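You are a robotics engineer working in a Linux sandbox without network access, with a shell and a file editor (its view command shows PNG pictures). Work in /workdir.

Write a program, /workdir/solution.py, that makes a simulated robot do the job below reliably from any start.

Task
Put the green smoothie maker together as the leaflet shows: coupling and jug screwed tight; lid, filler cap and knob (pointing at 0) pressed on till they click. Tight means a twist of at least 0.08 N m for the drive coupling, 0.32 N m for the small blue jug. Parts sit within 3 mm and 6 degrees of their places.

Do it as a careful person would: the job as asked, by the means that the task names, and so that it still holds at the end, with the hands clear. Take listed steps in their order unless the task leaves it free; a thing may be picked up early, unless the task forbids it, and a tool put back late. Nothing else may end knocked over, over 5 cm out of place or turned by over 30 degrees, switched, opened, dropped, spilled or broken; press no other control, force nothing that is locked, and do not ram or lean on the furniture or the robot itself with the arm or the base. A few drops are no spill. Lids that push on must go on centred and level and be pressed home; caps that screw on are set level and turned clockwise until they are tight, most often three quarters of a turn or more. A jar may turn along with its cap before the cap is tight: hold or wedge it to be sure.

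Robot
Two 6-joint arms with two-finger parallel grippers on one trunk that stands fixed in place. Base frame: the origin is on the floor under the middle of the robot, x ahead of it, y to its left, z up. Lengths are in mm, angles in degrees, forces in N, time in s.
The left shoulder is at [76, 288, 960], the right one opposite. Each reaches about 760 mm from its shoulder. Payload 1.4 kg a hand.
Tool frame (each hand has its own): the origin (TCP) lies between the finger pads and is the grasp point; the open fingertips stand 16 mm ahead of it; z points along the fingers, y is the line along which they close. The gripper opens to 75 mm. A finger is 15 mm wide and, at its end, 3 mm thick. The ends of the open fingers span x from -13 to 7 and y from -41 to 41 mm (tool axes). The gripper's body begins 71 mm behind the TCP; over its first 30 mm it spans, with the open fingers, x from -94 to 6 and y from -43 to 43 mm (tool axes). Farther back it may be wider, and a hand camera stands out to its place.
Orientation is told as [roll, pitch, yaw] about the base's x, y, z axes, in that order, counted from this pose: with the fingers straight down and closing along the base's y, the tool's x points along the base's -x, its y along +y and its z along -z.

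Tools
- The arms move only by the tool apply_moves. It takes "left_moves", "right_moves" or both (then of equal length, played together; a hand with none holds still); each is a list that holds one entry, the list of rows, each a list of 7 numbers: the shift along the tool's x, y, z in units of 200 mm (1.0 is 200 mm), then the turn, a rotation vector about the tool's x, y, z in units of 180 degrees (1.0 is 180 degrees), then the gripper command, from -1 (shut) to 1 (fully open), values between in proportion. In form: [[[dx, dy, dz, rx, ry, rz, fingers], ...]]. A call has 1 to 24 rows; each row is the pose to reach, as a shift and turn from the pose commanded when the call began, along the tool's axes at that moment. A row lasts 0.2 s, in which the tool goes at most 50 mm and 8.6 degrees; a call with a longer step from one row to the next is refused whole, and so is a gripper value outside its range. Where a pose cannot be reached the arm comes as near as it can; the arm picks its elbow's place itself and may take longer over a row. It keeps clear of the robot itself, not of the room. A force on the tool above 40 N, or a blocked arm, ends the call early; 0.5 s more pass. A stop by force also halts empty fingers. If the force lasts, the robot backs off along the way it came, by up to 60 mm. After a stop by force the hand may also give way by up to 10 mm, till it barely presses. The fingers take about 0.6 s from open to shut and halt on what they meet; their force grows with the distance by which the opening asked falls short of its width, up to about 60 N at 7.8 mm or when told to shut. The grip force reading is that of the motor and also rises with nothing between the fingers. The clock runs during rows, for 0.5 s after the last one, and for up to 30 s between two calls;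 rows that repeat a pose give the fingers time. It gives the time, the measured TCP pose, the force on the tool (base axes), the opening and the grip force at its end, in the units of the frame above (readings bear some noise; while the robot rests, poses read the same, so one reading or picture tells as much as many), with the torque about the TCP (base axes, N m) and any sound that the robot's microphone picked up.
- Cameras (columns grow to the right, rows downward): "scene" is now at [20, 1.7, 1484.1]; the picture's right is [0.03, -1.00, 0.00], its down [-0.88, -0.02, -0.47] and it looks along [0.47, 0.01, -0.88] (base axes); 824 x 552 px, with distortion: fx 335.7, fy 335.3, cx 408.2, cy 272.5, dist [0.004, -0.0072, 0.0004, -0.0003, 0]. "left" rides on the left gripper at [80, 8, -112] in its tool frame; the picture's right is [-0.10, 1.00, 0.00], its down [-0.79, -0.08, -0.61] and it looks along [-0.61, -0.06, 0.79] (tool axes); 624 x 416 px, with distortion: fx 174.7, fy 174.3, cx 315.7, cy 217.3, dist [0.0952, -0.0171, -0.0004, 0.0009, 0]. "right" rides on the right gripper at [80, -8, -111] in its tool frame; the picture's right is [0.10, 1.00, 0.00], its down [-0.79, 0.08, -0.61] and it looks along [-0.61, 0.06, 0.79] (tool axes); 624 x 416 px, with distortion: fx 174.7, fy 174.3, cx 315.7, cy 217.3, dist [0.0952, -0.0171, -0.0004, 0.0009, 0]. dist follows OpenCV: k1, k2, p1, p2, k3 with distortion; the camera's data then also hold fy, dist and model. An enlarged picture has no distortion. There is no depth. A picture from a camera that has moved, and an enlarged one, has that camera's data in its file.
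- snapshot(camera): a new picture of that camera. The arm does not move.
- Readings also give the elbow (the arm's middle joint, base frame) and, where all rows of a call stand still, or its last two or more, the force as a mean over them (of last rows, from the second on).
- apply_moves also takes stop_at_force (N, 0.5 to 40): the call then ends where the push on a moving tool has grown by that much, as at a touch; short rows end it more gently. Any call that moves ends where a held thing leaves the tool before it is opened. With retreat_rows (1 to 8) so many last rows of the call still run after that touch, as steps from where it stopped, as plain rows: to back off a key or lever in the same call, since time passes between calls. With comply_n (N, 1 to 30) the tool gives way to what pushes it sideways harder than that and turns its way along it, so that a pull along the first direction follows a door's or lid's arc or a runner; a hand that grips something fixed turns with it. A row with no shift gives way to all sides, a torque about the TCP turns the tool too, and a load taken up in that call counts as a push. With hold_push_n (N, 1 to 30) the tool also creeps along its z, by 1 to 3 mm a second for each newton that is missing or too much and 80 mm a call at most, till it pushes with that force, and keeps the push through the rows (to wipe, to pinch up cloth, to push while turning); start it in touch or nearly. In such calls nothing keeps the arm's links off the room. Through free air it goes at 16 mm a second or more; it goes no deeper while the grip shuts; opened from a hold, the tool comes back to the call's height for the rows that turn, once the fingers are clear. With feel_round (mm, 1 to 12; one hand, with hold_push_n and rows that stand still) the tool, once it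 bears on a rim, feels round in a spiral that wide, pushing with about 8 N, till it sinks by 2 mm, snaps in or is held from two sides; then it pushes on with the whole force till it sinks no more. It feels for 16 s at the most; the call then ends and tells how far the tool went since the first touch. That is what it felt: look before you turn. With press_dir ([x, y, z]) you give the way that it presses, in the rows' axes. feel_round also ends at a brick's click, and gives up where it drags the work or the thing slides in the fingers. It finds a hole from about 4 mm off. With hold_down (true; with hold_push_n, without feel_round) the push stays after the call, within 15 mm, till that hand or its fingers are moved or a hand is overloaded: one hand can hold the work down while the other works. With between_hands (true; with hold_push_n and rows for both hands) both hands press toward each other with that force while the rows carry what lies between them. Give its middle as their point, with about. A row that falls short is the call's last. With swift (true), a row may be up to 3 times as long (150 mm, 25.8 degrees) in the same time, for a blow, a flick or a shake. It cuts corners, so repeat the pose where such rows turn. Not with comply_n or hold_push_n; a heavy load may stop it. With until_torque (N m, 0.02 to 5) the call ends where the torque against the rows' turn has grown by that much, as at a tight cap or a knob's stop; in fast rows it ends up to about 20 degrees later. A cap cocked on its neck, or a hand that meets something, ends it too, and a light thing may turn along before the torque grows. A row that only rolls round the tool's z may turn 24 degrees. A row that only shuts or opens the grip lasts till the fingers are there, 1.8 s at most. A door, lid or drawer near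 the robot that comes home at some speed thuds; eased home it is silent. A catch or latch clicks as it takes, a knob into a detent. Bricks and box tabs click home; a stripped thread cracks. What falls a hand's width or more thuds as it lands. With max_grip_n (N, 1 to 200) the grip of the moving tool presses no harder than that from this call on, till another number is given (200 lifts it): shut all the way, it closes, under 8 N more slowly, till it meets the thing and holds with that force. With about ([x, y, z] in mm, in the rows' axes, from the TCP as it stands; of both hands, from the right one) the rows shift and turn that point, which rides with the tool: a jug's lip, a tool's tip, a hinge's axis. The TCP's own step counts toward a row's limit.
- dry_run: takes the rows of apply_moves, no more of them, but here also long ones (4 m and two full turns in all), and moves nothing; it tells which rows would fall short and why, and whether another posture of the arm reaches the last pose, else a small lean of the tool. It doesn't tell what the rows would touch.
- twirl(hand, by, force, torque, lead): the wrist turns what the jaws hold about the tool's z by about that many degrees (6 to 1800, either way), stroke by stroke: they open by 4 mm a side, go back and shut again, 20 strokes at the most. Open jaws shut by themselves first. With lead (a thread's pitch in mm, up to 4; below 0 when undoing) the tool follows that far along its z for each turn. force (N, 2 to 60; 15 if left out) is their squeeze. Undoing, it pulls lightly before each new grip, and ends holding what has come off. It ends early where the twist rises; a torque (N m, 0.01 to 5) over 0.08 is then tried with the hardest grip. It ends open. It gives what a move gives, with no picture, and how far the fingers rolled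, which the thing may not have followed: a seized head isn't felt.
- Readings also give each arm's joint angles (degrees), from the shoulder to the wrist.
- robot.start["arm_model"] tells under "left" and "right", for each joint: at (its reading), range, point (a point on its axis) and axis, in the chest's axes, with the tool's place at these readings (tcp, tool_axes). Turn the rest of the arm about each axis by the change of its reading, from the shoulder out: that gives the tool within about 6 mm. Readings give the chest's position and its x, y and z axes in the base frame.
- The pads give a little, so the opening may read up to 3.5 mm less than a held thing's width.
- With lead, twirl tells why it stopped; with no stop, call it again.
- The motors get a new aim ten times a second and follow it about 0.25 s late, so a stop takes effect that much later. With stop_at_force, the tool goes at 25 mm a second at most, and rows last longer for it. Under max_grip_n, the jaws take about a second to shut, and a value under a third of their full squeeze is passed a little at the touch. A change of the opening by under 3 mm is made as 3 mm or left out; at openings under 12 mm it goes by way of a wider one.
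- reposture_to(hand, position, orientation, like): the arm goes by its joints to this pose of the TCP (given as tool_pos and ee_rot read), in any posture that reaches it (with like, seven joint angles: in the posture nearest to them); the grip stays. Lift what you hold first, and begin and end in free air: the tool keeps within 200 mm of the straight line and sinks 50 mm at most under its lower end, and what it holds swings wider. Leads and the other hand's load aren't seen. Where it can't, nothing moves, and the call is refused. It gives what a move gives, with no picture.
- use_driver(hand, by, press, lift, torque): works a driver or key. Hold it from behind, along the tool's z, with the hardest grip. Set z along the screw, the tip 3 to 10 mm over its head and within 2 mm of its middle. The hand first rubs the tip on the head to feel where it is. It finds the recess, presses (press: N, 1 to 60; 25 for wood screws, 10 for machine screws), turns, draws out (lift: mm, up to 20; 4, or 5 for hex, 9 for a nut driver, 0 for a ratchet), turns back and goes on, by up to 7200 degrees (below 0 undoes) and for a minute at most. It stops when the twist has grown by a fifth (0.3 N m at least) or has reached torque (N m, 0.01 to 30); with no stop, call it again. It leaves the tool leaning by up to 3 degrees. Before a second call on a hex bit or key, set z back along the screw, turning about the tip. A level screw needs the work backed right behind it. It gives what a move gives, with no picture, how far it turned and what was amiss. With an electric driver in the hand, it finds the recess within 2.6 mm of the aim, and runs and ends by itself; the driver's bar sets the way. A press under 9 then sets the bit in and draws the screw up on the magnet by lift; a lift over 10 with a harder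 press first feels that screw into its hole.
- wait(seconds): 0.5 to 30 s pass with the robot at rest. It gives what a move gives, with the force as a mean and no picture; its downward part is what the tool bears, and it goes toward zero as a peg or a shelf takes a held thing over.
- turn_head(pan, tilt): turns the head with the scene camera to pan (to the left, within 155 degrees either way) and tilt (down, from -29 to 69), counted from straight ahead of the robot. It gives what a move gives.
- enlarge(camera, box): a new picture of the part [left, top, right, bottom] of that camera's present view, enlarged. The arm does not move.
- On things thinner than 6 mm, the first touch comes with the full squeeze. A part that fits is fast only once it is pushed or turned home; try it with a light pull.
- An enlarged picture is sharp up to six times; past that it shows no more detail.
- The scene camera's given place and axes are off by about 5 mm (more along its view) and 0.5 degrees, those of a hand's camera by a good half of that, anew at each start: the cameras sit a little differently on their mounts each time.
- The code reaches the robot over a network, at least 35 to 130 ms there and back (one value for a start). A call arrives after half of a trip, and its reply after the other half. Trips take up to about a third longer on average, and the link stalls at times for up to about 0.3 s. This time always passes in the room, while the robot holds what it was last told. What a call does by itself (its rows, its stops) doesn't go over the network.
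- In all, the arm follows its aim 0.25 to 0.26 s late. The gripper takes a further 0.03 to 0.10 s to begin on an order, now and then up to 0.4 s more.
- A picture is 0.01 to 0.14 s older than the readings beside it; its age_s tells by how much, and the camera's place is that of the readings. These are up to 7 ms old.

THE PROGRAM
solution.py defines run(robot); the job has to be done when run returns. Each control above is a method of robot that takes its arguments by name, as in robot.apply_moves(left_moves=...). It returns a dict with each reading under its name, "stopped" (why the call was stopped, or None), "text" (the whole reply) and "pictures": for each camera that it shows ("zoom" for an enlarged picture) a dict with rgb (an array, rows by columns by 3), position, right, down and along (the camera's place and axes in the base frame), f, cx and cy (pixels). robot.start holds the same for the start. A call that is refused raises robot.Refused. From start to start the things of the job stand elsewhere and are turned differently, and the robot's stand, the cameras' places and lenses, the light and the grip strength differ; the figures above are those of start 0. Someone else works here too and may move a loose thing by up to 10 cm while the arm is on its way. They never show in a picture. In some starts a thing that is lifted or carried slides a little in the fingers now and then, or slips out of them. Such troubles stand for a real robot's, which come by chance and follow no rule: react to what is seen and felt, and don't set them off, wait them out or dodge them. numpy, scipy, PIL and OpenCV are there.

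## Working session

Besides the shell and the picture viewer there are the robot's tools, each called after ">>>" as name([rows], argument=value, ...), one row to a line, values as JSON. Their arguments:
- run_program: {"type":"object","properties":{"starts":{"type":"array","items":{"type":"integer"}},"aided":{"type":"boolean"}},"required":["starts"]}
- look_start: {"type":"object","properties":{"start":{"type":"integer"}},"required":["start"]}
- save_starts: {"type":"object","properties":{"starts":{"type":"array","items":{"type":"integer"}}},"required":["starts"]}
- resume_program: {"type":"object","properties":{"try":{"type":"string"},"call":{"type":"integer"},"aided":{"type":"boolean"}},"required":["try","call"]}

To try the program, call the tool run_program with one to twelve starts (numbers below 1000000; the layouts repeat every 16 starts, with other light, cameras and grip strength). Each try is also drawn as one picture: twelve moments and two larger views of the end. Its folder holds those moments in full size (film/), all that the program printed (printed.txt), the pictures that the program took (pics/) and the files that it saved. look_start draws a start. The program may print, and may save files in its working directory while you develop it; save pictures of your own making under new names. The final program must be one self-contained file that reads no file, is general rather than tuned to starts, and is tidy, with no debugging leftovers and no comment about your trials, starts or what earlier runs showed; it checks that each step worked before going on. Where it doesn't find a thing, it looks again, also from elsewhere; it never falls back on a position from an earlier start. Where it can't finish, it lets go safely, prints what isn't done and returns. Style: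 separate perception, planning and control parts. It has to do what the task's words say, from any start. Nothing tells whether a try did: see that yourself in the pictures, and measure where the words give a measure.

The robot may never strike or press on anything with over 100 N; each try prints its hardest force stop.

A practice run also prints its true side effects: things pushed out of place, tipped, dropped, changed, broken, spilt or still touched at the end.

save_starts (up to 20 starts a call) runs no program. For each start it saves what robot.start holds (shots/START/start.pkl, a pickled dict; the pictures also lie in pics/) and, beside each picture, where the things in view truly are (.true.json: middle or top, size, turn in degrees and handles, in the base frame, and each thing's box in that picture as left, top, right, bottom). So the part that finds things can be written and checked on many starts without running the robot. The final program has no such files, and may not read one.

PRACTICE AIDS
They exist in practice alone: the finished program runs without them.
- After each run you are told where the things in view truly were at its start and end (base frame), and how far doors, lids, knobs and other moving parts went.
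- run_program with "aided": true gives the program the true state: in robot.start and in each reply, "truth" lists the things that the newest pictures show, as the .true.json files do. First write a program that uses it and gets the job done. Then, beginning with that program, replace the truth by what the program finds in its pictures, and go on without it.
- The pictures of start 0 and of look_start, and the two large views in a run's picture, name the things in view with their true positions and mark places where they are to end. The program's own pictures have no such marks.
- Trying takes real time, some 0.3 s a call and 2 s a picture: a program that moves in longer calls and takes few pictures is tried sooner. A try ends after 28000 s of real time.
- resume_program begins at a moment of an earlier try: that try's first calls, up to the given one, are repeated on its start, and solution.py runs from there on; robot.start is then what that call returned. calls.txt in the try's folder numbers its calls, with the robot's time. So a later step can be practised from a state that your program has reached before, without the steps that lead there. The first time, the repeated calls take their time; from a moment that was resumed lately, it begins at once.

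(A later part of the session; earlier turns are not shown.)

View /tmp/m.png

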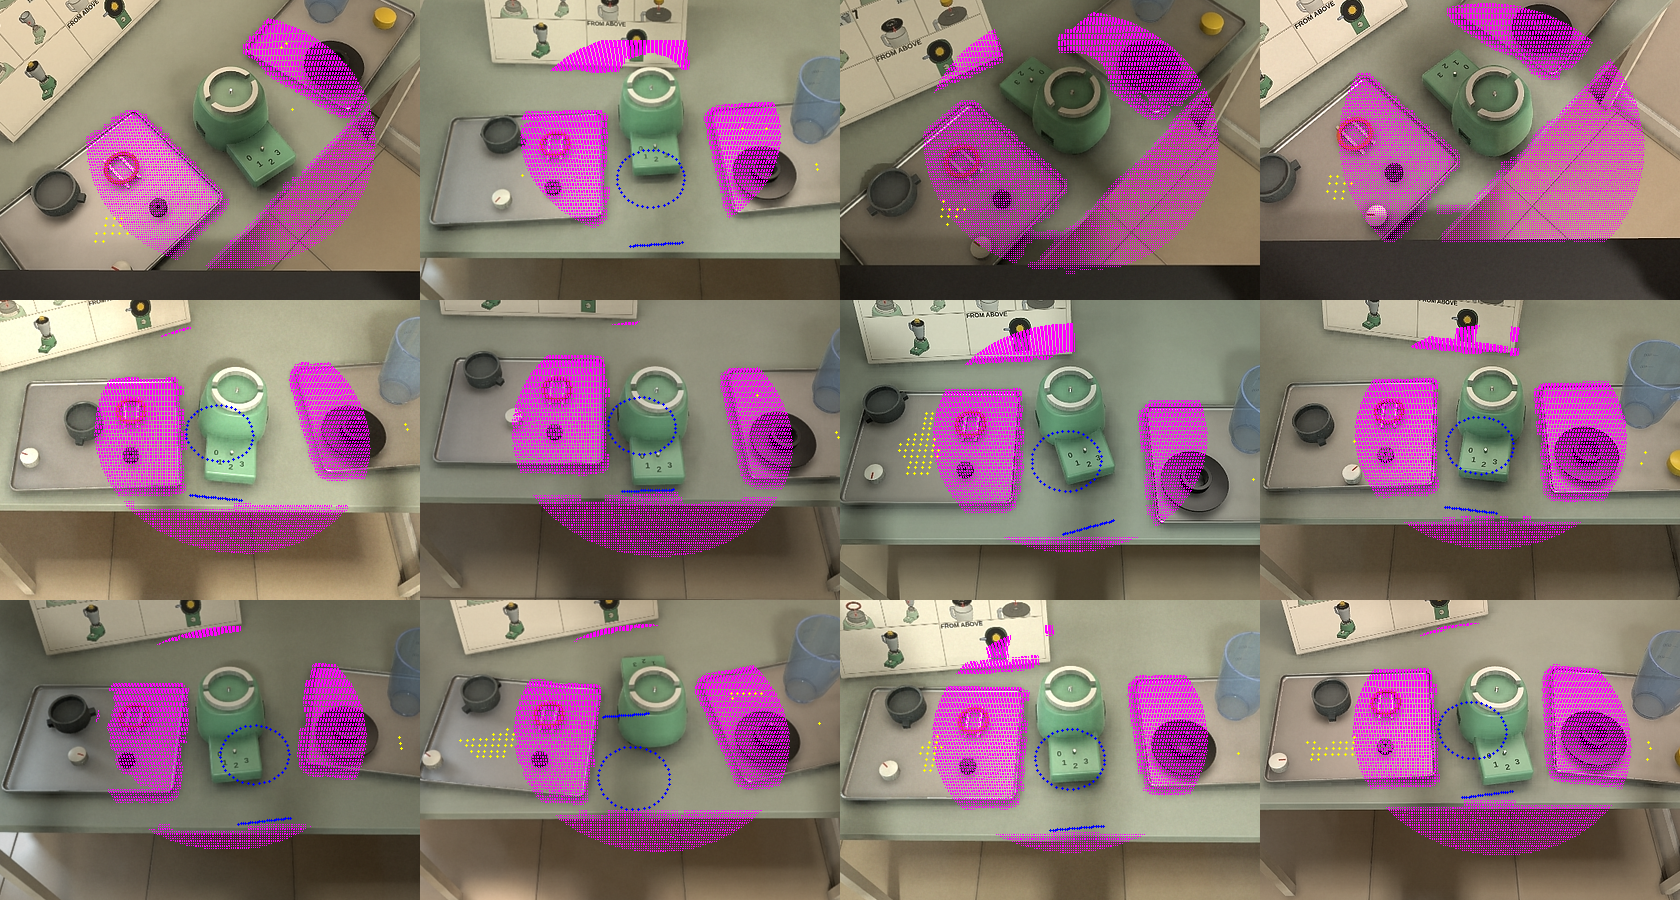

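>>> run_program(starts=[112,113,114,115,116,117,118,119,120,121,126,127], aided=true)

```text
start 112: the program ran to its end; ended at 218 s after 207 calls; force stops 0; side effects: none; picture: runs/024_start112/film.png
truly, at the start (base frame, mm): green motor base middle [425.0, -21.0, 792.0], turned -56.0 degrees; jug foot middle [306.0, 281.0, 760.0], turned 83.0 degrees; sealing ring middle [352.0, 182.0, 754.0], turned -45.0 degrees; speed knob middle [183.0, 162.0, 753.0], turned -115.0 degrees; drive coupling middle [285.0, 115.0, 750.0], turned -45.0 degrees; small blue jug middle [730.0, -208.0, 819.0], turned 144.0 degrees; small black lid middle [569.0, -201.0, 759.0], turned -36.0 degrees; yellow filler cap middle [685.0, -318.0, 758.0], turned -36.0 degrees; baking tray middle [282.0, 197.0, 746.0], turned -45.0 degrees; leaflet middle [632.0, 345.0, 873.0], turned -34.0 degrees
truly, at the end (base frame, mm): green motor base middle [425.0, -21.0, 792.0], turned -56.0 degrees; jug foot middle [306.0, 281.0, 760.0], turned 83.0 degrees; sealing ring middle [352.0, 182.0, 754.0], turned -45.0 degrees; speed knob middle [183.0, 162.0, 753.0], turned -115.0 degrees; drive coupling middle [285.0, 115.0, 750.0], turned -45.0 degrees; small blue jug middle [730.0, -208.0, 819.0], turned 144.0 degrees; small black lid middle [569.0, -201.0, 759.0], turned -36.0 degrees; yellow filler cap middle [685.0, -318.0, 758.0], turned -36.0 degrees; baking tray middle [282.0, 197.0, 746.0], turned -45.0 degrees; leaflet middle [632.0, 345.0, 873.0], turned -34.0 degrees
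knob: the arm can't get there
knob: the arm can't get there
knob: the arm can't get there
knob: the arm can't get there
knob: the arm can't get there
knob: the arm can't get there
knob: the arm can't get there
knob: the arm can't get there
Not done: knob, coupling, foot, ring, jug, lid, cap

start 113: the program ran to its end; ended at 856 s after 799 calls; force stops 0; side effects: none; picture: runs/024_start113/film.png
truly, at the start (base frame, mm): green motor base middle [609.0, -7.0, 792.0], turned -86.0 degrees; jug foot middle [592.0, 282.0, 760.0], turned 75.0 degrees; sealing ring middle [575.0, 179.0, 754.0], turned -87.0 degrees; speed knob middle [454.0, 260.0, 753.0], turned -32.0 degrees; drive coupling middle [480.0, 173.0, 750.0], turned -87.0 degrees; small blue jug middle [614.0, -336.0, 819.0], turned 96.0 degrees; small black lid middle [510.0, -213.0, 759.0], turned -84.0 degrees; yellow filler cap middle [503.0, -378.0, 758.0], turned -84.0 degrees; baking tray middle [563.0, -285.0, 746.0], turned -84.0 degrees; baking tray middle [531.0, 236.0, 746.0], turned -87.0 degrees
truly, at the end (base frame, mm): green motor base middle [479.0, -6.0, 792.0], turned -91.0 degrees; jug foot middle [514.0, -6.0, 848.0], turned 88.0 degrees; sealing ring middle [515.0, -7.0, 854.0], turned -118.0 degrees; speed knob middle [420.0, -5.0, 783.0], turned -91.0 degrees; drive coupling middle [514.0, -6.0, 838.0], turned -112.0 degrees; small blue jug middle [530.0, 8.0, 931.0], turned -137.0 degrees; small black lid middle [514.0, -6.0, 1011.0], turned -59.0 degrees; yellow filler cap middle [514.0, -6.0, 1032.0], turned -39.0 degrees; baking tray middle [531.0, 236.0, 746.0], turned -87.0 degrees; baking tray middle [563.0, -285.0, 746.0], turned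 -84.0 degrees
jug: the jug does not go in
The smoothie maker is put together.

start 114: the program ran to its end; ended at 846 s after 763 calls; force stops 0; side effects: none; picture: runs/024_start114/film.png
truly, at the start (base frame, mm): green motor base middle [458.0, 6.0, 792.0], turned 139.0 degrees; jug foot middle [295.0, 265.0, 760.0], turned 131.0 degrees; sealing ring middle [351.0, 162.0, 754.0], turned -42.0 degrees; speed knob middle [210.0, 117.0, 753.0], turned -124.0 degrees; drive coupling middle [287.0, 92.0, 750.0], turned -42.0 degrees; small blue jug middle [703.0, -198.0, 819.0], turned 136.0 degrees; small black lid middle [544.0, -168.0, 759.0], turned -44.0 degrees; yellow filler cap middle [643.0, -300.0, 758.0], turned -44.0 degrees; baking tray middle [280.0, 173.0, 746.0], turned -42.0 degrees; leaflet middle [554.0, 343.0, 873.0], turned -60.0 degrees
truly, at the end (base frame, mm): green motor base middle [416.0, -46.0, 792.0], turned 139.0 degrees; jug foot middle [393.0, -73.0, 848.0], turned 139.0 degrees; sealing ring middle [395.0, -74.0, 860.0], turned -77.0 degrees; speed knob middle [454.0, -2.0, 783.0], turned 139.0 degrees; small blue jug middle [703.0, -198.0, 819.0], turned 136.0 degrees; small black lid middle [544.0, -168.0, 759.0], turned -44.0 degrees; yellow filler cap middle [643.0, -300.0, 758.0], turned -44.0 degrees; baking tray middle [280.0, 173.0, 746.0], turned -42.0 degrees; leaflet middle [554.0, 343.0, 873.0], turned -60.0 degrees
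knob: the base is not where it was
knob: the knob is not where it was
knob: the knob is not where it was
ring: the ring does not sit right
ring: the ring does not sit right
ring: the ring can't be found
ring: the ring can't be found
ring: the ring can't be found
ring: the ring can't be found
ring: the ring can't be found
ring: the ring can't be found
Not done: ring, jug, lid, cap

start 115: the program ran to its end; ended at 622 s after 556 calls; force stops 0; side effects: none; picture: runs/024_start115/film.png
truly, at the start (base frame, mm): green motor base middle [411.0, -28.0, 792.0], turned 132.0 degrees; jug foot middle [279.0, 299.0, 760.0], turned 128.0 degrees; sealing ring middle [355.0, 177.0, 754.0], turned -43.0 degrees; speed knob middle [220.0, 129.0, 753.0], turned -93.0 degrees; drive coupling middle [290.0, 108.0, 750.0], turned -43.0 degrees; small blue jug middle [730.0, -171.0, 819.0], turned 140.0 degrees; small black lid middle [569.0, -155.0, 759.0], turned -40.0 degrees; yellow filler cap middle [679.0, -278.0, 758.0], turned -40.0 degrees; baking tray middle [284.0, 190.0, 746.0], turned -43.0 degrees; leaflet middle [562.0, 325.0, 873.0], turned -47.0 degrees
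truly, at the end (base frame, mm): green motor base middle [411.0, -28.0, 792.0], turned 132.0 degrees; jug foot middle [384.0, -51.0, 848.0], turned 132.0 degrees; sealing ring middle [384.0, -50.0, 854.0], turned -67.0 degrees; speed knob middle [454.0, 11.0, 783.0], turned 133.0 degrees; drive coupling middle [384.0, -51.0, 838.0], turned -44.0 degrees; small blue jug middle [730.0, -171.0, 819.0], turned 140.0 degrees; small black lid middle [569.0, -155.0, 759.0], turned -40.0 degrees; yellow filler cap middle [679.0, -278.0, 758.0], turned -40.0 degrees; baking tray middle [284.0, 190.0, 746.0], turned -43.0 degrees; leaflet middle [562.0, 325.0, 873.0], turned -47.0 degrees
jug: the jug and its seat are not both within reach
jug: the jug and its seat are not both within reach
jug: the jug and its seat are not both within reach
jug: the jug and its seat are not both within reach
jug: the jug and its seat are not both within reach
jug: the jug and its seat are not both within reach
jug: the jug and its seat are not both within reach
jug: the jug and its seat are not both within reach
Not done: jug, lid, cap

start 116: the program ran to its end; ended at 1002 s after 886 calls; force stops 0; side effects: none; picture: runs/024_start116/film.png
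truly, at the start (base frame, mm): green motor base middle [499.0, -116.0, 792.0], turned -96.0 degrees; jug foot middle [518.0, 157.0, 760.0], turned 171.0 degrees; sealing ring middle [546.0, 71.0, 754.0], turned -88.0 degrees; speed knob middle [444.0, 247.0, 753.0], turned -107.0 degrees; drive coupling middle [451.0, 67.0, 750.0], turned -88.0 degrees; small blue jug middle [601.0, -466.0, 819.0], turned 95.0 degrees; small black lid middle [499.0, -340.0, 759.0], turned -85.0 degrees; yellow filler cap middle [489.0, -505.0, 758.0], turned -85.0 degrees; baking tray middle [551.0, -414.0, 746.0], turned -85.0 degrees
truly, at the end (base frame, mm): green motor base middle [475.0, -89.0, 792.0], turned -90.0 degrees; jug foot middle [510.0, -89.0, 848.0], turned 89.0 degrees; sealing ring middle [510.0, -88.0, 854.0], turned -101.0 degrees; speed knob middle [416.0, -89.0, 783.0], turned -89.0 degrees; drive coupling middle [510.0, -89.0, 838.0], turned -104.0 degrees; small blue jug middle [525.0, -74.0, 931.0], turned -135.0 degrees; small black lid middle [510.0, -89.0, 1011.0], turned -54.0 degrees; yellow filler cap middle [510.0, -89.0, 1032.0], turned -35.0 degrees; baking tray middle [551.0, -414.0, 746.0], turned -85.0 degrees
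coupling: the coupling does not go in
coupling: the coupling does not go in
coupling: the coupling does not go in
The smoothie maker is put together.

start 117: the program ran to its end; ended at 365 s after 339 calls; force stops 0; side effects: none; picture: runs/024_start117/film.png
truly, at the start (base frame, mm): green motor base middle [481.0, -99.0, 792.0], turned -88.0 degrees; jug foot middle [617.0, 226.0, 760.0], turned 60.0 degrees; sealing ring middle [578.0, 80.0, 754.0], turned -90.0 degrees; speed knob middle [512.0, 155.0, 753.0], turned 109.0 degrees; drive coupling middle [483.0, 80.0, 750.0], turned -90.0 degrees; small blue jug middle [564.0, -461.0, 819.0], turned 92.0 degrees; small black lid middle [470.0, -330.0, 759.0], turned -88.0 degrees; yellow filler cap middle [450.0, -494.0, 758.0], turned -88.0 degrees; baking tray middle [517.0, -406.0, 746.0], turned -88.0 degrees
truly, at the end (base frame, mm): green motor base middle [481.0, -99.0, 792.0], turned -88.0 degrees; jug foot middle [617.0, 226.0, 760.0], turned 60.0 degrees; sealing ring middle [578.0, 80.0, 754.0], turned -90.0 degrees; speed knob middle [422.0, -101.0, 783.0], turned -87.0 degrees; drive coupling middle [553.0, 145.0, 750.0], turned -88.0 degrees; small blue jug middle [564.0, -461.0, 819.0], turned 92.0 degrees; small black lid middle [470.0, -330.0, 759.0], turned -88.0 degrees; yellow filler cap middle [450.0, -494.0, 758.0], turned -88.0 degrees; baking tray middle [517.0, -406.0, 746.0], turned -88.0 degrees
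coupling: the fingers have missed the coupling
coupling: the fingers have missed the coupling
coupling: the fingers have missed the coupling
coupling: the fingers have missed the coupling
coupling: the fingers have missed the coupling
coupling: the fingers have missed the coupling
coupling: the fingers have missed the coupling
coupling: the fingers have missed the coupling
Not done: coupling, foot, ring, jug, lid, cap

start 118: the program ran to its end; ended at 762 s after 670 calls; force stops 0; side effects: none; picture: runs/024_start118/film.png
truly, at the start (base frame, mm): green motor base middle [512.0, -16.0, 792.0], turned -74.0 degrees; jug foot middle [569.0, 348.0, 760.0], turned 132.0 degrees; sealing ring middle [528.0, 180.0, 754.0], turned -90.0 degrees; speed knob middle [423.0, 336.0, 753.0], turned 1.0 degrees; drive coupling middle [433.0, 180.0, 750.0], turned -90.0 degrees; small blue jug middle [498.0, -355.0, 819.0], turned 90.0 degrees; small black lid middle [408.0, -221.0, 759.0], turned -90.0 degrees; yellow filler cap middle [383.0, -384.0, 758.0], turned -90.0 degrees; baking tray middle [488.0, 240.0, 746.0], turned -90.0 degrees; baking tray middle [453.0, -299.0, 746.0], turned -90.0 degrees
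truly, at the end (base frame, mm): green motor base middle [435.0, -11.0, 792.0], turned -78.0 degrees; jug foot middle [469.0, -4.0, 848.0], turned 102.0 degrees; sealing ring middle [470.0, -4.0, 854.0], turned -113.0 degrees; speed knob middle [378.0, -24.0, 783.0], turned -77.0 degrees; drive coupling middle [469.0, -4.0, 838.0], turned -84.0 degrees; small blue jug middle [485.0, 11.0, 931.0], turned -138.0 degrees; small black lid middle [469.0, -4.0, 1011.0], turned -57.0 degrees; yellow filler cap middle [469.0, -4.0, 1033.0], turned -40.0 degrees; baking tray middle [453.0, -299.0, 746.0], turned -90.0 degrees; baking tray middle [490.0, 240.0, 746.0], turned -90.0 degrees
jug: the arm can't get there
The smoothie maker is put together.

start 119: the program ran to its end; ended at 837 s after 706 calls; force stops 0; side effects: none; picture: runs/024_start119/film.png
truly, at the start (base frame, mm): green motor base middle [528.0, -18.0, 792.0], turned -97.0 degrees; jug foot middle [542.0, 311.0, 760.0], turned 28.0 degrees; sealing ring middle [574.0, 174.0, 754.0], turned -88.0 degrees; speed knob middle [438.0, 225.0, 753.0], turned 137.0 degrees; drive coupling middle [479.0, 171.0, 750.0], turned -88.0 degrees; small blue jug middle [570.0, -326.0, 819.0], turned 91.0 degrees; small black lid middle [477.0, -194.0, 759.0], turned -89.0 degrees; yellow filler cap middle [455.0, -357.0, 758.0], turned -89.0 degrees; baking tray middle [524.0, -271.0, 746.0], turned -89.0 degrees; baking tray middle [533.0, 232.0, 746.0], turned -88.0 degrees
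truly, at the end (base frame, mm): green motor base middle [489.0, 0.0, 792.0], turned -99.0 degrees; jug foot middle [524.0, -5.0, 848.0], turned 81.0 degrees; sealing ring middle [575.0, 193.0, 753.0], turned -99.0 degrees; speed knob middle [431.0, 10.0, 783.0], turned -99.0 degrees; small blue jug middle [570.0, -326.0, 819.0], turned 91.0 degrees; small black lid middle [477.0, -194.0, 759.0], turned -89.0 degrees; yellow filler cap middle [455.0, -357.0, 758.0], turned -89.0 degrees; baking tray middle [524.0, -271.0, 746.0], turned -89.0 degrees; baking tray middle [533.0, 232.0, 746.0], turned -88.0 degrees
coupling: the coupling does not go in
ring: the ring is not where it was
ring: stopped in row 6 (left hand): the held thing left the tool
ring: the ring is not where it was
ring: the ring can't be found
ring: the ring can't be found
ring: the ring can't be found
ring: the ring can't be found
ring: the ring can't be found
Not done: ring, jug, lid, cap

start 120: the program ran to its end; ended at 810 s after 681 calls; force stops 0; side effects: none; picture: runs/024_start120/film.png
truly, at the start (base frame, mm): green motor base middle [542.0, 43.0, 792.0], turned -83.0 degrees; jug foot middle [578.0, 350.0, 760.0], turned -70.0 degrees; sealing ring middle [578.0, 230.0, 754.0], turned -90.0 degrees; speed knob middle [489.0, 318.0, 753.0], turned 73.0 degrees; drive coupling middle [483.0, 230.0, 750.0], turned -90.0 degrees; small blue jug middle [612.0, -314.0, 819.0], turned 82.0 degrees; small black lid middle [542.0, -168.0, 759.0], turned -98.0 degrees; yellow filler cap middle [494.0, -326.0, 758.0], turned -98.0 degrees; baking tray middle [575.0, -252.0, 746.0], turned -98.0 degrees
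truly, at the end (base frame, mm): green motor base middle [471.0, -7.0, 792.0], turned -86.0 degrees; jug foot middle [507.0, -4.0, 848.0], turned -87.0 degrees; sealing ring middle [506.0, -3.0, 854.0], turned -114.0 degrees; speed knob middle [412.0, -11.0, 783.0], turned -86.0 degrees; small blue jug middle [528.0, -9.0, 931.0], turned 167.0 degrees; small black lid middle [507.0, -4.0, 1011.0], turned -82.0 degrees; yellow filler cap middle [507.0, -4.0, 1033.0], turned -63.0 degrees; baking tray middle [538.0, 290.0, 746.0], turned -90.0 degrees
jug: the seat of the jug is out of reach
jug: the arm can't get there
jug: the arm can't get there
The smoothie maker is put together.

start 121: the program ran to its end; ended at 161 s after 185 calls; force stops 0; side effects: none; picture: runs/024_start121/film.png
truly, at the start (base frame, mm): green motor base middle [582.0, -69.0, 792.0], turned 95.0 degrees; jug foot middle [598.0, 254.0, 760.0], turned -40.0 degrees; sealing ring middle [552.0, 120.0, 754.0], turned -96.0 degrees; speed knob middle [455.0, 320.0, 753.0], turned -125.0 degrees; drive coupling middle [457.0, 130.0, 750.0], turned -96.0 degrees; small blue jug middle [617.0, -389.0, 819.0], turned 104.0 degrees; small black lid middle [497.0, -280.0, 759.0], turned -76.0 degrees; yellow filler cap middle [512.0, -444.0, 758.0], turned -76.0 degrees; baking tray middle [559.0, -345.0, 746.0], turned -76.0 degrees; baking tray middle [518.0, 184.0, 746.0], turned -96.0 degrees
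truly, at the end (base frame, mm): green motor base middle [569.0, -32.0, 792.0], turned 96.0 degrees; jug foot middle [598.0, 254.0, 760.0], turned -40.0 degrees; sealing ring middle [552.0, 120.0, 754.0], turned -96.0 degrees; speed knob middle [455.0, 320.0, 753.0], turned -125.0 degrees; drive coupling middle [457.0, 130.0, 750.0], turned -96.0 degrees; small blue jug middle [617.0, -389.0, 819.0], turned 104.0 degrees; small black lid middle [497.0, -280.0, 759.0], turned -76.0 degrees; yellow filler cap middle [512.0, -444.0, 758.0], turned -76.0 degrees; baking tray middle [559.0, -345.0, 746.0], turned -76.0 degrees
knob: the seat of the knob is out of reach
knob: the seat of the knob is out of reach
knob: the seat of the knob is out of reach
knob: the seat of the knob is out of reach
knob: the seat of the knob is out of reach
knob: the seat of the knob is out of reach
knob: the seat of the knob is out of reach
knob: the seat of the knob is out of reach
Not done: knob, coupling, foot, ring, jug, lid, cap

start 126: the program ran to its end; ended at 939 s after 824 calls; force stops 0; side effects: none; picture: runs/024_start126/film.png
truly, at the start (base frame, mm): green motor base middle [514.0, 22.0, 792.0], turned -86.0 degrees; jug foot middle [422.0, 321.0, 760.0], turned 85.0 degrees; sealing ring middle [513.0, 228.0, 754.0], turned -86.0 degrees; speed knob middle [637.0, 252.0, 749.0], turned 167.0 degrees; drive coupling middle [418.0, 222.0, 750.0], turned -86.0 degrees; small blue jug middle [553.0, -298.0, 819.0], turned 105.0 degrees; small black lid middle [431.0, -191.0, 759.0], turned -75.0 degrees; yellow filler cap middle [449.0, -355.0, 758.0], turned -75.0 degrees; baking tray middle [495.0, -255.0, 746.0], turned -75.0 degrees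; baking tray middle [469.0, 286.0, 746.0], turned -86.0 degrees
truly, at the end (base frame, mm): green motor base middle [426.0, -3.0, 792.0], turned -92.0 degrees; jug foot middle [461.0, -5.0, 848.0], turned 88.0 degrees; sealing ring middle [461.0, -5.0, 854.0], turned -116.0 degrees; speed knob middle [367.0, -1.0, 783.0], turned -92.0 degrees; drive coupling middle [461.0, -4.0, 838.0], turned -96.0 degrees; small blue jug middle [474.0, 12.0, 931.0], turned -127.0 degrees; small black lid middle [461.0, -5.0, 1011.0], turned -39.0 degrees; yellow filler cap middle [461.0, -5.0, 1032.0], turned -30.0 degrees; baking tray middle [469.0, 286.0, 746.0], turned -86.0 degrees; baking tray middle [495.0, -255.0, 746.0], turned -75.0 degrees
knob: the knob does not go in
knob: the knob does not go in
The smoothie maker is put together.

start 127: the program ran to its end; ended at 616 s after 554 calls; force stops 0; side effects: none; picture: runs/024_start127/film.png
truly, at the start (base frame, mm): green motor base middle [418.0, -31.0, 792.0], turned -59.0 degrees; jug foot middle [290.0, 300.0, 760.0], turned 148.0 degrees; sealing ring middle [352.0, 182.0, 754.0], turned -45.0 degrees; speed knob middle [231.0, 175.0, 753.0], turned -96.0 degrees; drive coupling middle [285.0, 115.0, 750.0], turned -45.0 degrees; small blue jug middle [765.0, -201.0, 819.0], turned 116.0 degrees; small black lid middle [625.0, -121.0, 759.0], turned -64.0 degrees; baking tray middle [281.0, 197.0, 746.0], turned -45.0 degrees; leaflet middle [525.0, 404.0, 873.0], turned -45.0 degrees
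truly, at the end (base frame, mm): green motor base middle [417.0, -30.0, 792.0], turned -60.0 degrees; jug foot middle [447.0, -14.0, 848.0], turned 120.0 degrees; sealing ring middle [447.0, -13.0, 854.0], turned -66.0 degrees; speed knob middle [366.0, -59.0, 783.0], turned -60.0 degrees; small blue jug middle [765.0, -201.0, 819.0], turned 116.0 degrees; small black lid middle [625.0, -121.0, 759.0], turned -64.0 degrees; yellow filler cap middle [675.0, -278.0, 758.0], turned -64.0 degrees; leaflet middle [525.0, 404.0, 873.0], turned -45.0 degrees; baking tray middle [281.0, 196.0, 746.0], turned -45.0 degrees
jug: the jug and its seat are not both within reach
jug: the jug and its seat are not both within reach
jug: the jug and its seat are not both within reach
jug: the jug and its seat are not both within reach
jug: the jug and its seat are not both within reach
jug: the jug and its seat are not both within reach
jug: the jug and its seat are not both within reach
jug: the jug and its seat are not both within reach
Not done: jug, lid, cap
```

```bash
cd /workdir && cp -r src src_v4 && grep -n -m1 -B14 "TROUBLE" runs/024_start112/log.txt | cut -c1-330; echo; grep -B3 "TROUBLE" runs/024_start118/log.txt runs/024_start120/log.txt -h | cut -c1-400
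```

```text
44-  #43 t54.3 apply  l rows 12 p[407.4 -15.6 924.6] F[-1.6  0.7 -0.9] T[-0.01, 0.0, -0.05] w75.1/0 
45-look base [457.6  -5.9 739.8] yaw -146.2 tilt 0.2 q 0.90 597 moved [ 0.9  1.  -0.2] true base [454.4  -1.1 740. ] yaw -146.0 tilt 0
46-cal [ 0.   0.7  0.4  2.5  1.3 -2.3 -0.1  0.2 -0.   0.1] [456.6  -6.7 740. ] yaw -146.1 tilt 0.0 [0.9 0.4 1.1]
47-  #45 t59.9 apply  l rows 23 p[447.6  26.5 926.9] F[-1.8  0.6 -1. ] T[0.0, -0.03, 0.04] w75.1/0 
48-look base [458.7  -6.1 738.7] yaw -146.3 tilt 0.4 q 0.97 653 moved [ 2.1  0.6 -1.3] true base [454.4  -1.1 740. ] yaw -146.0 tilt 0
49-cal [ 0.   0.5  0.6  2.8  1.3 -2.7 -0.2 -0.  -0.   1.1] [457.1  -5.  740. ] yaw -145.8 tilt 0.0 [1.5 0.7 1.1 1.8]
50-  #47 t64.0 apply  l rows 15 p[448.3 -11.2 936.8] F[ 0.9 -0.9 -0.7] T[0.02, -0.01, -0.03] w75.1/0 
51-look base [458.4  -4.9 741.1] yaw -145.6 tilt 0.4 q 0.92 478 moved [1.2 0.1 1.1] true base [454.4  -1.1 740. ] yaw -146.0 tilt 0
52-cal [ 0.   0.4  0.9  2.7  1.4 -2.8 -0.2 -0.  -0.   1.3] [457.5  -4.3 740. ] yaw -145.6 tilt 0.0 [1.8 1.  0.9 1.7 1.9]
53-  #49 t69.2 apply  l rows 21 p[282.  185.5 934.7] F[-0.2  0.3 -0.3] T[-0.02, -0.04, -0.01] w75.1/0 
54-find knob [185. 168.] [181.2 161.1 746.5] yaw 64.3 tilt 0.2 q 0.91 true knob [183. 162. 744.] yaw 65.0 tilt 0
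55-plan (np.float64(0.18119128659003647), (np.int64(-40), np.int64(-35), 0), np.float64(-160.03401892335643))
56-  #52 t72.7 apply  l rows 9 p[202.1 139.8 817.7] F[ 0.3 -0.4 -0.1] T[0.03, 0.02, 0.0] w43.9/0 left hand out of reach, approached as far as the arm can: row 7 (row 7: the arm would meet the robot's body; short by 6.0 mm and 1.0 degrees)
57-  #53 t73.6 repos {'hand': 'left', 'position': [202.1, 139.8, 817.7], 'orientation': [-3.0, 27.5, -36.9], 'like': [42.9, 34.9, 0.0, 110.0, 62.2, 84.3, 5.4]} l rows 0 p[202.  140.3 817.7] F[-0.5  0.4 -0.2] T[-0.02, 0.01, 0.01] w43.9/0 
58:TROUBLE knob the arm can't get there

  #518 t592.0 apply  r rows 1 p[ 438.1  -42.2 1009.5] F[0.9 1.4 0.7] T[-0.02, -0.01, 0.03] w40.0/0 
  #519 t593.2 apply  r rows 4 p[ 438.   -43.4 1023.1] F[-1.8 -1.1 -1.1] T[0.01, -0.01, -0.01] w40.0/0 right hand out of reach, approached as far as the arm can: row 3 (row 3: joint 4 at its end (1 is at the shoulder); short by 9.0 mm and 0.0 degrees)
  #520 t594.0 repos {'hand': 'right', 'position': [438.0, -43.4, 1023.1], 'orientation': [3.8, -35.3, -40.8], 'like': [41.5, 39.1, 0.0, 43.3, 87.7, 124.3, 78.0]} r rows 0 p[ 437.9  -43.5 1024. ] F[-0.2  0.6  0.8] T[0.0, 0.03, -0.03] w40.0/0 
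TROUBLE jug the arm can't get there
--
  #423 t495.1 apply  r rows 19 p[ 506.7  -63.  1028.2] F[ 0.1  0.5 -0.9] T[-0.1, 0.07, 0.03] w3.4/57 
look base [514.1  -4.6 740.1] yaw -177.0 tilt 0.7 q 0.91 172 moved [3.2 2.3 0.3] true base [506.4  -4.5 740. ] yaw -176.0 tilt 0
held jug [519.7   1.3 889.7] yaw -70.9 tilt 5.5 q 0.76 526 moved [13.3  3.7 -1.1] true jug [506.4  -0.6 884. ] yaw -72.0 tilt 5
TROUBLE jug the seat of the jug is out of reach
--
  #526 t618.9 apply  r rows 1 p[ 477.4  -56.9 1000.5] F[-1.4 -1.6 -1.5] T[0.01, 0.02, -0.05] w40.1/0 
  #527 t619.8 apply  r rows 4 p[ 476.9  -58.1 1003.8] F[-0.2  0.3 -0.2] T[0.01, -0.04, -0.03] w40.1/0 right hand out of reach, approached as far as the arm can: row 2 (row 2: joint 4 at its end (1 is at the shoulder); short by 8.0 mm and 0.0 degrees)
  #528 t620.6 repos {'hand': 'right', 'position': [476.9, -58.1, 1003.8], 'orientation': [-4.8, -41.6, -31.7], 'like': [39.4, 48.0, 0.0, 34.2, 87.5, 130.8, 69.1]} r rows 0 p[ 476.6  -58.1 1003.8] F[-0.7 -0.2 -0.4] T[-0.03, -0.02, -0.05] w40.1/0 
TROUBLE jug the arm can't get there
--
  #559 t665.7 apply  r rows 1 p[476.9 -58.7 997.8] F[-0.1  0.5 -0.2] T[0.03, -0.01, 0.0] w39.8/0 
  #560 t666.9 apply  r rows 4 p[ 475.3  -60.4 1016.1] F[-1.  -1.1 -0.5] T[-0.02, -0.01, 0.03] w39.8/0 right hand out of reach, approached as far as the arm can: row 3 (row 3: joint 4 at its end (1 is at the shoulder); short by 6.0 mm and 0.0 degrees)
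  #561 t667.7 repos {'hand': 'right', 'position': [475.3, -60.4, 1016.1], 'orientation': [-3.4, -42.1, -32.5], 'like': [39.3, 46.3, 0.0, 34.3, 87.7, 130.9, 68.7]} r rows 0 p[ 475.8  -60.7 1015.9] F[-0.5 -1.1 -0.8] T[-0.02, -0.02, 0.01] w39.8/0 
TROUBLE jug the arm can't get there
```

```bash
cd /workdir && awk '/^DONE knob/{f=1} f&&/^(gauge|held|TROUBLE|plan)/{print} /^DONE coupling/{exit}' runs/024_start116/log.txt | cut -c1-150 | head -42
```

```text
plan (np.float64(1.0768469207825087), (np.int64(-30), np.int64(35), 0), np.float64(170.25712435486298))
held coupling [451.   68.  767.5] yaw 0.1 tilt 0.4 q 0.81 147 moved [-0.3  0.2  0.1] true coupling [452.  67. 767.] yaw -89.0 tilt 0
held coupling [508.7 -89.2 866.7] yaw -9.9 tilt 0.8 q 0.82 147 moved [ 0. -0. -0.] true coupling [506. -88. 866.] yaw -99.0 tilt 1
gauge coupling est [ 0.2  0.5 16.4] yaw 0.1 tilt 0.5 | true [ 0.5  0.6 15.8] ] yaw -99.0 tilt 0
gauge coupling est [-0.6  0.3  9.1] yaw 0.1 tilt 1.0 | true [-0.5  0.6  8.8] ] yaw -99.0 tilt 1
gauge coupling est [-0.2 -0.1  9.4] yaw 0.1 tilt 0.8 | true [ 0.5 -0.4  8.8] ] yaw -99.0 tilt 1
held coupling [512.8 -93.6 840.9] yaw -10.2 tilt 0.3 q 0.76 147 moved [ 0.1 -0.1 -0.1] true coupling [511. -92. 841.] yaw -99.0 tilt 0
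gauge coupling est [ 1.2 -1.   8.9] yaw 0.2 tilt 0.5 | true [ 1.5 -1.4  8.8] ] yaw -99.0 tilt 0
gauge coupling est [ 2.1 -1.7  8. ] yaw 0.0 tilt 0.3 | true [ 2.5 -1.4  7.8] ] yaw -99.0 tilt 0
gauge coupling est [ 3.1 -2.   7.9] yaw 0.0 tilt 0.3 | true [ 3.5 -2.4  7.8] ] yaw -99.0 tilt 0
gauge coupling est [ 3.2 -2.3  8. ] yaw 0.3 tilt 0.2 | true [ 3.5 -2.4  7.8] ] yaw -99.0 tilt 0
gauge coupling est [ 3.5 -3.7  8. ] yaw 0.1 tilt 0.1 | true [ 3.5 -3.4  7.8] ] yaw -99.0 tilt 0
gauge coupling est [ 5.1 -4.7  8. ] yaw 0.2 tilt 0.4 | true [ 5.5 -4.4  7.8] ] yaw -99.0 tilt 0
gauge coupling est [ 6.  -2.7  8. ] yaw -0.0 tilt 0.6 | true [ 6.5 -2.4  7.8]  yaw -100.0 tilt 1
TROUBLE coupling the coupling does not go in
plan (np.float64(1.100386335686703), (np.int64(-30), np.int64(35), 0), np.float64(171.12277481897445))
held coupling [451.1  66.  768.6] yaw 0.0 tilt 0.2 q 0.84 134 moved [-0.4  0.2  0.1] true coupling [453.  67. 768.] yaw -90.0 tilt 0
held coupling [508.6 -89.8 862.5] yaw -9.9 tilt 0.1 q 0.85 133 moved [-0. -0. -0.] true coupling [507. -89. 863.] yaw -100.0 tilt 0
gauge coupling est [-1.2 -0.1 17.1] yaw -0.3 tilt 0.2 | true [-0.5 -0.4 16.8]  yaw -100.0 tilt 0
gauge coupling est [ 0.2 -0.3 13.8] yaw -0.2 tilt 0.2 | true [ 0.5 -0.4 13.8] ] yaw -99.0 tilt 0
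gauge coupling est [-0.8  0.6  7.5] yaw -0.2 tilt 0.8 | true [-0.5  0.6  6.8] ] yaw -99.0 tilt 1
held coupling [513.9 -92.8 839.9] yaw -9.6 tilt 0.3 q 0.83 136 moved [ 0.1 -0.1 -0.1] true coupling [512. -92. 840.] yaw -99.0 tilt 0
gauge coupling est [ 2.1 -1.1  7.9] yaw -0.1 tilt 0.3 | true [ 2.5 -1.4  7.8] ] yaw -99.0 tilt 0
gauge coupling est [ 2.3 -1.1  7.9] yaw -0.3 tilt 0.4 | true [ 2.5 -1.4  7.8]  yaw -100.0 tilt 0
gauge coupling est [ 3.1 -1.9  7.9] yaw -0.2 tilt 0.2 | true [ 3.5 -1.4  7.8]  yaw -100.0 tilt 0
gauge coupling est [ 2.7 -1.9  7.9] yaw -0.2 tilt 0.2 | true [ 2.5 -1.4  7.8]  yaw -100.0 tilt 0
gauge coupling est [ 4.1 -3.1  7.9] yaw 0.0 tilt 0.5 | true [ 4.5 -3.4  7.8]  yaw -100.0 tilt 0
gauge coupling est [ 4.6 -4.1  8. ] yaw -0.3 tilt 0.8 | true [ 4.5 -3.4  7.8]  yaw -100.0 tilt 1
gauge coupling est [ 5.3 -2.1  7.9] yaw -0.4 tilt 0.9 | true [ 5.5 -2.4  7.8]  yaw -100.0 tilt 1
TROUBLE coupling the coupling does not go in
plan (np.float64(1.1003847910128868), (np.int64(-30), np.int64(35), 0), np.float64(171.10027931067293))
held coupling [451.7  70.5 767.9] yaw 0.1 tilt 0.3 q 0.85 131 moved [-0.3  0.2  0.1] true coupling [452.  69. 768.] yaw -93.0 tilt 0
held coupling [507.  -88.9 863.2] yaw -10.0 tilt 0.1 q 0.86 131 moved [ 0. -0.  0.] true coupling [505. -88. 863.] yaw -103.0 tilt 0
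gauge coupling est [ 0.5 -2.2 20.6] yaw -0.4 tilt 0.5 | true [ 1.5 -2.4 19.8]  yaw -103.0 tilt 1
gauge coupling est [ 0.4 -1.  16.7] yaw -0.4 tilt 0.4 | true [ 1.5 -1.4 15.8]  yaw -103.0 tilt 1
gauge coupling est [-1.5  1.5  7.8] yaw -0.2 tilt 1.0 | true [-0.5  1.6  6.8]  yaw -103.0 tilt 1
held coupling [514.2 -92.7 839.7] yaw -9.8 tilt 0.6 q 0.85 131 moved [ 0.2 -0.2 -0.1] true coupling [512. -92. 840.] yaw -103.0 tilt 1
gauge coupling est [ 2.  -1.4  8.1] yaw -0.4 tilt 0.6 | true [ 2.5 -1.4  7.8]  yaw -103.0 tilt 1
gauge coupling est [ 3.7 -2.7  8.1] yaw -0.4 tilt 0.7 | true [ 4.5 -2.4  7.8]  yaw -103.0 tilt 1
gauge coupling est [ 3.8 -2.8  8. ] yaw -0.4 tilt 0.6 | true [ 4.5 -3.4  7.8]  yaw -103.0 tilt 1
gauge coupling est [ 5.3 -3.4  8.1] yaw -0.3 tilt 1.0 | true [ 5.5 -3.4  7.8]  yaw -103.0 tilt 1
gauge coupling est [ 4.5 -2.8  8.1] yaw 0.0 tilt 0.4 | true [ 5.5 -3.4  7.8]  yaw -103.0 tilt 1
```

```bash
cd /workdir && awk '/^DONE ring/{f=1} f&&/^(gauge|held|TROUBLE|plan)/{print} /^TROUBLE/{if(f)exit}' runs/024_start113/log.txt | cut -c1-150 | head -32; awk '/^(gauge|held|TROUBLE|plan)/{print} /^TROUBLE/{exit}' runs/024_start126/log.txt | cut -c1-150 | head -32
```

```text
plan (np.float64(1.3270777981700568), (np.int64(0), np.int64(35), 1), np.float64(-134.9979844943499))
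held jug [ 614.1 -316.   766.6] yaw -82.3 tilt 0.9 q 0.80 541 moved [ 0.1 -0.5  0.2] true jug [ 610.4 -315.7  765. ] yaw -83.0 tilt 1
held jug [515.3  -6.6 885.7] yaw -42.6 tilt 0.4 q 0.80 541 moved [ 0.1 -0.4  0.3] true jug [511.5 -12.1 882. ] yaw -44.0 tilt 1
gauge jug est [-3.1  1.9 13.6] yaw 0.1 tilt 0.8 | true [-3.5  3.9 13. ] ] yaw -44.0 tilt 1
gauge jug est [ 1.1  2.3 14.9] yaw 0.4 tilt 0.7 | true [-0.5  4.9 14. ] ] yaw -44.0 tilt 1
gauge jug est [-1.9 -0.2  8.9] yaw 0.1 tilt 1.6 | true [-2.5  2.9  7. ] ] yaw -44.0 tilt 1
held jug [521.9   1.8 866.1] yaw -42.7 tilt 0.8 q 0.81 540 moved [ 0.2 -0.2  0. ] true jug [517.5  -2.1 863. ] yaw -44.0 tilt 1
gauge jug est [2.6 1.4 9.5] yaw 0.3 tilt 1.4 | true [1.5 4.9 8. ] ] yaw -44.0 tilt 1
gauge jug est [4.1 2.8 9.1] yaw 0.4 tilt 1.2 | true [3.5 3.9 8. ] ] yaw -44.0 tilt 2
gauge jug est [3.7 2.3 8.9] yaw 0.6 tilt 1.1 | true [2.5 3.9 7. ] ] yaw -44.0 tilt 2
gauge jug est [3.7 2.6 8.8] yaw 0.5 tilt 1.3 | true [3.5 3.9 7. ] ] yaw -44.0 tilt 2
gauge jug est [3.8 2.8 8.6] yaw 0.4 tilt 1.5 | true [3.5 3.9 7. ] ] yaw -44.0 tilt 2
gauge jug est [4.8 0.6 8.7] yaw 0.6 tilt 1.6 | true [4.5 2.9 7. ] ] yaw -44.0 tilt 2
gauge jug est [5.2 0.6 8.6] yaw 0.6 tilt 1.3 | true [4.5 2.9 7. ] ] yaw -44.0 tilt 2
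TROUBLE jug the jug does not go in
plan (np.float64(1.1043876920253788), (np.int64(-65), np.int64(35), 0), np.float64(0.5393508351046137))
plan (np.float64(0.6409307884013847), (np.int64(-10), np.int64(30), 0), np.float64(-95.66409496430478))
held knob [635.9 253.  761.6] yaw -13.3 tilt 0.8 q 0.96 128 moved [ 0.1 -0.  -0. ] true knob [635. 252. 761.] yaw -13.0 tilt 0
held knob [368.2  -7.5 855.8] yaw -2.7 tilt 0.8 q 0.94 128 moved [ 0.1 -0.  -0.1] true knob [367.  -7. 854.] yaw -3.0 tilt 1
held knob [366.5 -10.7 805.4] yaw -3.1 tilt 0.9 q 0.93 128 moved [ 0. -0.  0.] true knob [367.  -9. 804.] yaw -3.0 tilt 0
gauge knob est [-0.2  0.5 16.2] yaw -0.1 tilt 0.5 | true [-0.6  1.1 16.5] .] yaw -3.0 tilt 0
gauge knob est [-0.1 -0.6 11.9] yaw -0.1 tilt 0.6 | true [-0.6 -0.9 12.5] .] yaw -3.0 tilt 1
gauge knob est [-0.5  0.7  8.8] yaw 0.0 tilt 0.9 | true [-0.6  1.1  8.5] .] yaw -3.0 tilt 1
gauge knob est [-0.5  0.7  8.7] yaw 0.1 tilt 0.9 | true [-0.6  1.1  8.5] .] yaw -3.0 tilt 1
gauge knob est [-0.2  0.5  8.7] yaw -0.1 tilt 0.9 | true [-0.6  0.1  8.5] .] yaw -3.0 tilt 1
gauge knob est [ 1.  -1.   9.1] yaw -0.1 tilt 0.5 | true [ 0.4 -0.9  9.5] .] yaw -3.0 tilt 0
gauge knob est [-0.9  1.1  8.4] yaw 0.1 tilt 1.1 | true [-1.6  1.1  8.5] .] yaw -3.0 tilt 1
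held knob [369.8 -13.8 784.3] yaw -3.1 tilt 0.7 q 0.96 128 moved [ 0.1 -0.  -0. ] true knob [370. -13. 783.] yaw -3.0 tilt 0
gauge knob est [ 1.8 -3.   8.1] yaw -0.2 tilt 0.3 | true [ 1.4 -2.9  8.5] .] yaw -3.0 tilt 0
gauge knob est [ 2.5 -2.6  8. ] yaw 2.6 tilt 0.8 | true [ 1.4 -1.9  8.5] .] yaw -1.0 tilt 1
gauge knob est [ 2.8 -1.6  8. ] yaw -2.5 tilt 1.2 | true [ 2.4 -1.9  8.5] .] yaw -6.0 tilt 1
gauge knob est [ 3.6 -2.8  8. ] yaw 1.2 tilt 0.3 | true [ 2.4 -2.9  8.5] .] yaw -2.0 tilt 0
gauge knob est [ 4.4 -3.1  8. ] yaw 1.4 tilt 0.4 | true [ 3.4 -2.9  8.5] .] yaw -2.0 tilt 1
gauge knob est [ 6.  -3.4  8. ] yaw -2.4 tilt 1.0 | true [ 5.4 -2.9  8.5] .] yaw -6.0 tilt 1
gauge knob est [ 6.7 -2.5  8. ] yaw 2.5 tilt 1.0 | true [ 5.4 -1.9  8.5] .] yaw -1.0 tilt 1
TROUBLE knob the knob does not go in
```

```bash
cd /workdir && for r in 114 119; do echo == $r; awk '/^DONE foot/{f=1} f&&/^(gauge|held|TROUBLE|plan|examine|look ring|reach)/{print} /be found/{exit}' runs/024_start$r/log.txt | cut -c1-150 | head -42; done
```

```text
== 114
plan (np.float64(1.619912139403111), (np.int64(-25), np.int64(15), 1), np.float64(-164.70298448148105))
look ring [350.3 162.7 751.7] yaw 0.0 tilt 0.4 q 0.88 303 moved [ 2.4 -1.2  0.7] true ring [351. 162. 752.] yaw -42.0 tilt 0
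look ring [350.5 162.6 752.1] yaw 0.0 tilt 0.4 q 0.86 276 moved [ 0.1 -0.1  0.4] true ring [351. 162. 752.] yaw -42.0 tilt 0
reach ring [-1.3 -0.6 -0. ]
look ring [350.2 163.2 753.1] yaw 0.1 tilt 1.0 q 0.83 256 moved [-0.3  0.5  1. ] true ring [351. 163. 752.] yaw -45.0 tilt 1
held ring [349.7 161.8 779.4] yaw -0.1 tilt 0.9 q 0.82 252 moved [ 0.1 -0.1 -0. ] true ring [351. 163. 778.] yaw -45.0 tilt 1
held ring [397.5 -73.2 892.9] yaw -24.8 tilt 9.9 q 0.80 250 moved [-0.   0.2  0.3] true ring [393. -73. 886.] yaw -69.0 tilt 10
gauge ring est [-1.8  1.8 19.6] yaw -0.1 tilt 0.4 | true [ 0.   2.  17.6]  yaw -69.0 tilt 10
gauge ring est [ 0.4  0.3 17.2] yaw -0.0 tilt 0.2 | true [ 2.   0.  14.6]  yaw -69.0 tilt 10
gauge ring est [-0.9  1.  12. ] yaw -0.1 tilt 0.7 | true [0.  1.  9.6]  yaw -69.0 tilt 10
held ring [400.6 -74.7 867.3] yaw -24.9 tilt 10.1 q 0.84 251 moved [-0.1  0.   0.1] true ring [396. -75. 859.] yaw -69.0 tilt 10
gauge ring est [ 0.8 -1.  10.5] yaw -0.1 tilt 0.5 | true [ 2.  -1.   7.6]  yaw -69.0 tilt 10
gauge ring est [ 0.8 -1.  10.5] yaw -0.1 tilt 0.5 | true [ 2.  -1.   7.6]  yaw -69.0 tilt 10
look ring [401.8 -74.9 859.1] yaw -24.7 tilt 12.9 q 0.81 236 moved [ 2.2 -1.2  7.1] true ring [397. -75. 849.] yaw -72.0 tilt 13
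examine ring [-2.4 -0.6  7.1] yaw -164.6 tilt 12.9 ring [397. -75. 849.] yaw -72.0 tilt 13 base [392.7 -72.8 740. ] yaw 49.0 tilt 0
look ring [400.2 -75.7 859.5] yaw -24.7 tilt 13.0 q 0.77 230 moved [ 2.3 -0.6  7.4] true ring [397. -75. 849.] yaw -72.0 tilt 13
examine ring [-2.1 -1.   7.4] yaw -164.6 tilt 13.0 ring [397. -75. 849.] yaw -72.0 tilt 13 base [392.7 -72.8 740. ] yaw 49.0 tilt 0
look ring [399.7 -76.4 859.3] yaw -25.0 tilt 13.2 q 0.75 224 moved [ 2.2 -0.9  7.3] true ring [397. -75. 849.] yaw -72.0 tilt 13
examine ring [-2.3 -0.8  7.3] yaw -164.8 tilt 13.1 ring [397. -75. 849.] yaw -72.0 tilt 13 base [392.7 -72.8 740. ] yaw 49.0 tilt 0
TROUBLE ring the ring does not sit right
plan (np.float64(1.6199705133365176), (np.int64(35), np.int64(15), -1), np.float64(-164.84275997677247))
look ring [399.2 -73.6 859.7] yaw -25.0 tilt 13.4 q 0.71 244 moved [-0.6  2.8  0.3] true ring [397. -75. 849.] yaw -72.0 tilt 13
look ring [398.6 -72.9 859.1] yaw -25.8 tilt 13.4 q 0.73 192 moved [-0.5  0.7 -0.6] true ring [397. -75. 849.] yaw -72.0 tilt 13
reach ring [-0.2 -0.2 -0.1]
look ring [400.8 -72.8 863.3] yaw -24.4 tilt 18.4 q 0.78 218 moved [2.2 0.1 4.2] true ring [398. -75. 849.] yaw -76.0 tilt 19
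held ring [400.9 -71.2 888. ] yaw -24.3 tilt 18.9 q 0.82 241 moved [-0.4 -0.2  0.2] true ring [399. -74. 873.] yaw -76.0 tilt 19
held ring [398.3 -74.6 893.1] yaw -24.7 tilt 7.2 q 0.81 243 moved [-0.2  0.3  1.2] true ring [397. -76. 889.] yaw -75.0 tilt 7
gauge ring est [-0.2  0.8 20.4] yaw 0.1 tilt 0.3 | true [ 2.  -2.  18.6]  yaw -75.0 tilt 10
gauge ring est [-0.9 -0.2 15.6] yaw 0.0 tilt 1.2 | true [ 1.  -3.  14.6]  yaw -75.0 tilt 10
gauge ring est [ 0.1  0.5 13.9] yaw 0.1 tilt 1.0 | true [ 2.  -2.  12.6]  yaw -75.0 tilt 10
gauge ring est [-0.4 -1.5 12.3] yaw -0.1 tilt 2.1 | true [ 1.  -4.  11.6]  yaw -75.0 tilt 10
held ring [399.5 -71.1 868. ] yaw -25.1 tilt 9.6 q 0.87 241 moved [-0.1 -0.1  0.2] true ring [398. -72. 862.] yaw -75.0 tilt 10
gauge ring est [ 3.4  3.  11.2] yaw -0.1 tilt 1.2 | true [ 5.   0.  10.6]  yaw -75.0 tilt 10
gauge ring est [2.1 0.5 8. ] yaw -0.1 tilt 1.8 | true [ 4.  -2.   7.6] ] yaw -75.0 tilt 9
gauge ring est [2.  0.5 8.1] yaw -0.1 tilt 1.7 | true [ 4.  -2.   7.6] ] yaw -75.0 tilt 9
look ring [397.8 -73.6 856.3] yaw -25.3 tilt 3.9 q 0.48 218 moved [0.7 0.7 3.6] true ring [395. -74. 849.] yaw -77.0 tilt 12
examine ring None ring [395. -74. 849.] yaw -77.0 tilt 12 base [392.7 -72.8 740. ] yaw 49.0 tilt 0
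look ring [398.3 -70.8 852.3] yaw -25.2 tilt 2.3 q 0.58 119 moved [ 1.9  1.2 -0. ] true ring [395. -74. 849.] yaw -77.0 tilt 12
examine ring None ring [395. -74. 849.] yaw -77.0 tilt 12 base [392.7 -72.8 740. ] yaw 49.0 tilt 0
look ring [397.6 -71.4 852.7] yaw -25.1 tilt 0.7 q 0.48 177 moved [ 1.7 -0.3  1.3] true ring [395. -74. 849.] yaw -77.0 tilt 12
examine ring None ring [395. -74. 849.] yaw -77.0 tilt 12 base [392.7 -72.8 740. ] yaw 49.0 tilt 0
TROUBLE ring the ring does not sit right
== 119
plan (np.float64(1.6083462286343306), (np.int64(-15), np.int64(25), 1), np.float64(-105.42848576223501))
look ring [574.4 174.7 751.4] yaw -0.0 tilt 0.1 q 0.85 329 moved [-3.1  0.5  0.4] true ring [574. 174. 752.] yaw -88.0 tilt 0
look ring [573.7 172.7 751.6] yaw -0.0 tilt 0.2 q 0.86 279 moved [-0.7 -2.   0.2] true ring [574. 174. 752.] yaw -88.0 tilt 0
reach ring [0.8 0.1 0.6]
look ring [577.3 174.1 752.6] yaw 0.0 tilt 0.7 q 0.29 229 moved [3.6 1.4 1. ] true ring [572. 179. 745.] yaw -97.0 tilt 18
look ring [578.6 172.9 754.7] yaw -0.0 tilt 4.3 q 0.35 220 moved [4.9 0.2 3.1] true ring [572. 179. 745.] yaw -97.0 tilt 18
TROUBLE ring the ring is not where it was
plan (np.float64(1.6090611617133952), (np.int64(-15), np.int64(25), 1), np.float64(-100.3915072824875))
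look ring [571.8 178.4 751.5] yaw -0.0 tilt 0.1 q 0.86 329 moved [-3.3 -1.7  0.5] true ring [572. 179. 752.] yaw -97.0 tilt 0
look ring [571.6 178.8 751.6] yaw -0.0 tilt 0.2 q 0.85 289 moved [-0.2  0.4  0.1] true ring [572. 179. 752.] yaw -97.0 tilt 0
reach ring [3.5 1.9 1.6]
look ring [573.2 182.2 752.5] yaw -0.0 tilt 1.9 q 0.84 261 moved [1.6 3.4 0.9] true ring [574. 181. 751.] yaw -95.0 tilt 2
held ring [572.6 181.9 774.3] yaw -0.0 tilt 1.9 q 0.84 261 moved [ 0.1 -0.  -0.1] true ring [572. 181. 773.] yaw -95.0 tilt 2
TROUBLE ring stopped in row 6 (left hand): the held thing left the tool
plan (np.float64(1.6090805442654668), (np.int64(-15), np.int64(25), 1), np.float64(-102.09437521579211))
look ring [581.6 189.8 739.6] yaw -1.7 tilt 1.2 q 0.38 329 moved [  8.5  22.8 -11.4] true ring [575. 193. 742.] yaw -99.0 tilt 14
look ring [562.6 191.3 760.3] yaw -1.8 tilt 7.0 q 0.46 328 moved [-10.6  24.3   9.3] true ring [575. 193. 742.] yaw -99.0 tilt 14
TROUBLE ring the ring is not where it was
TROUBLE ring the ring can't be found
```

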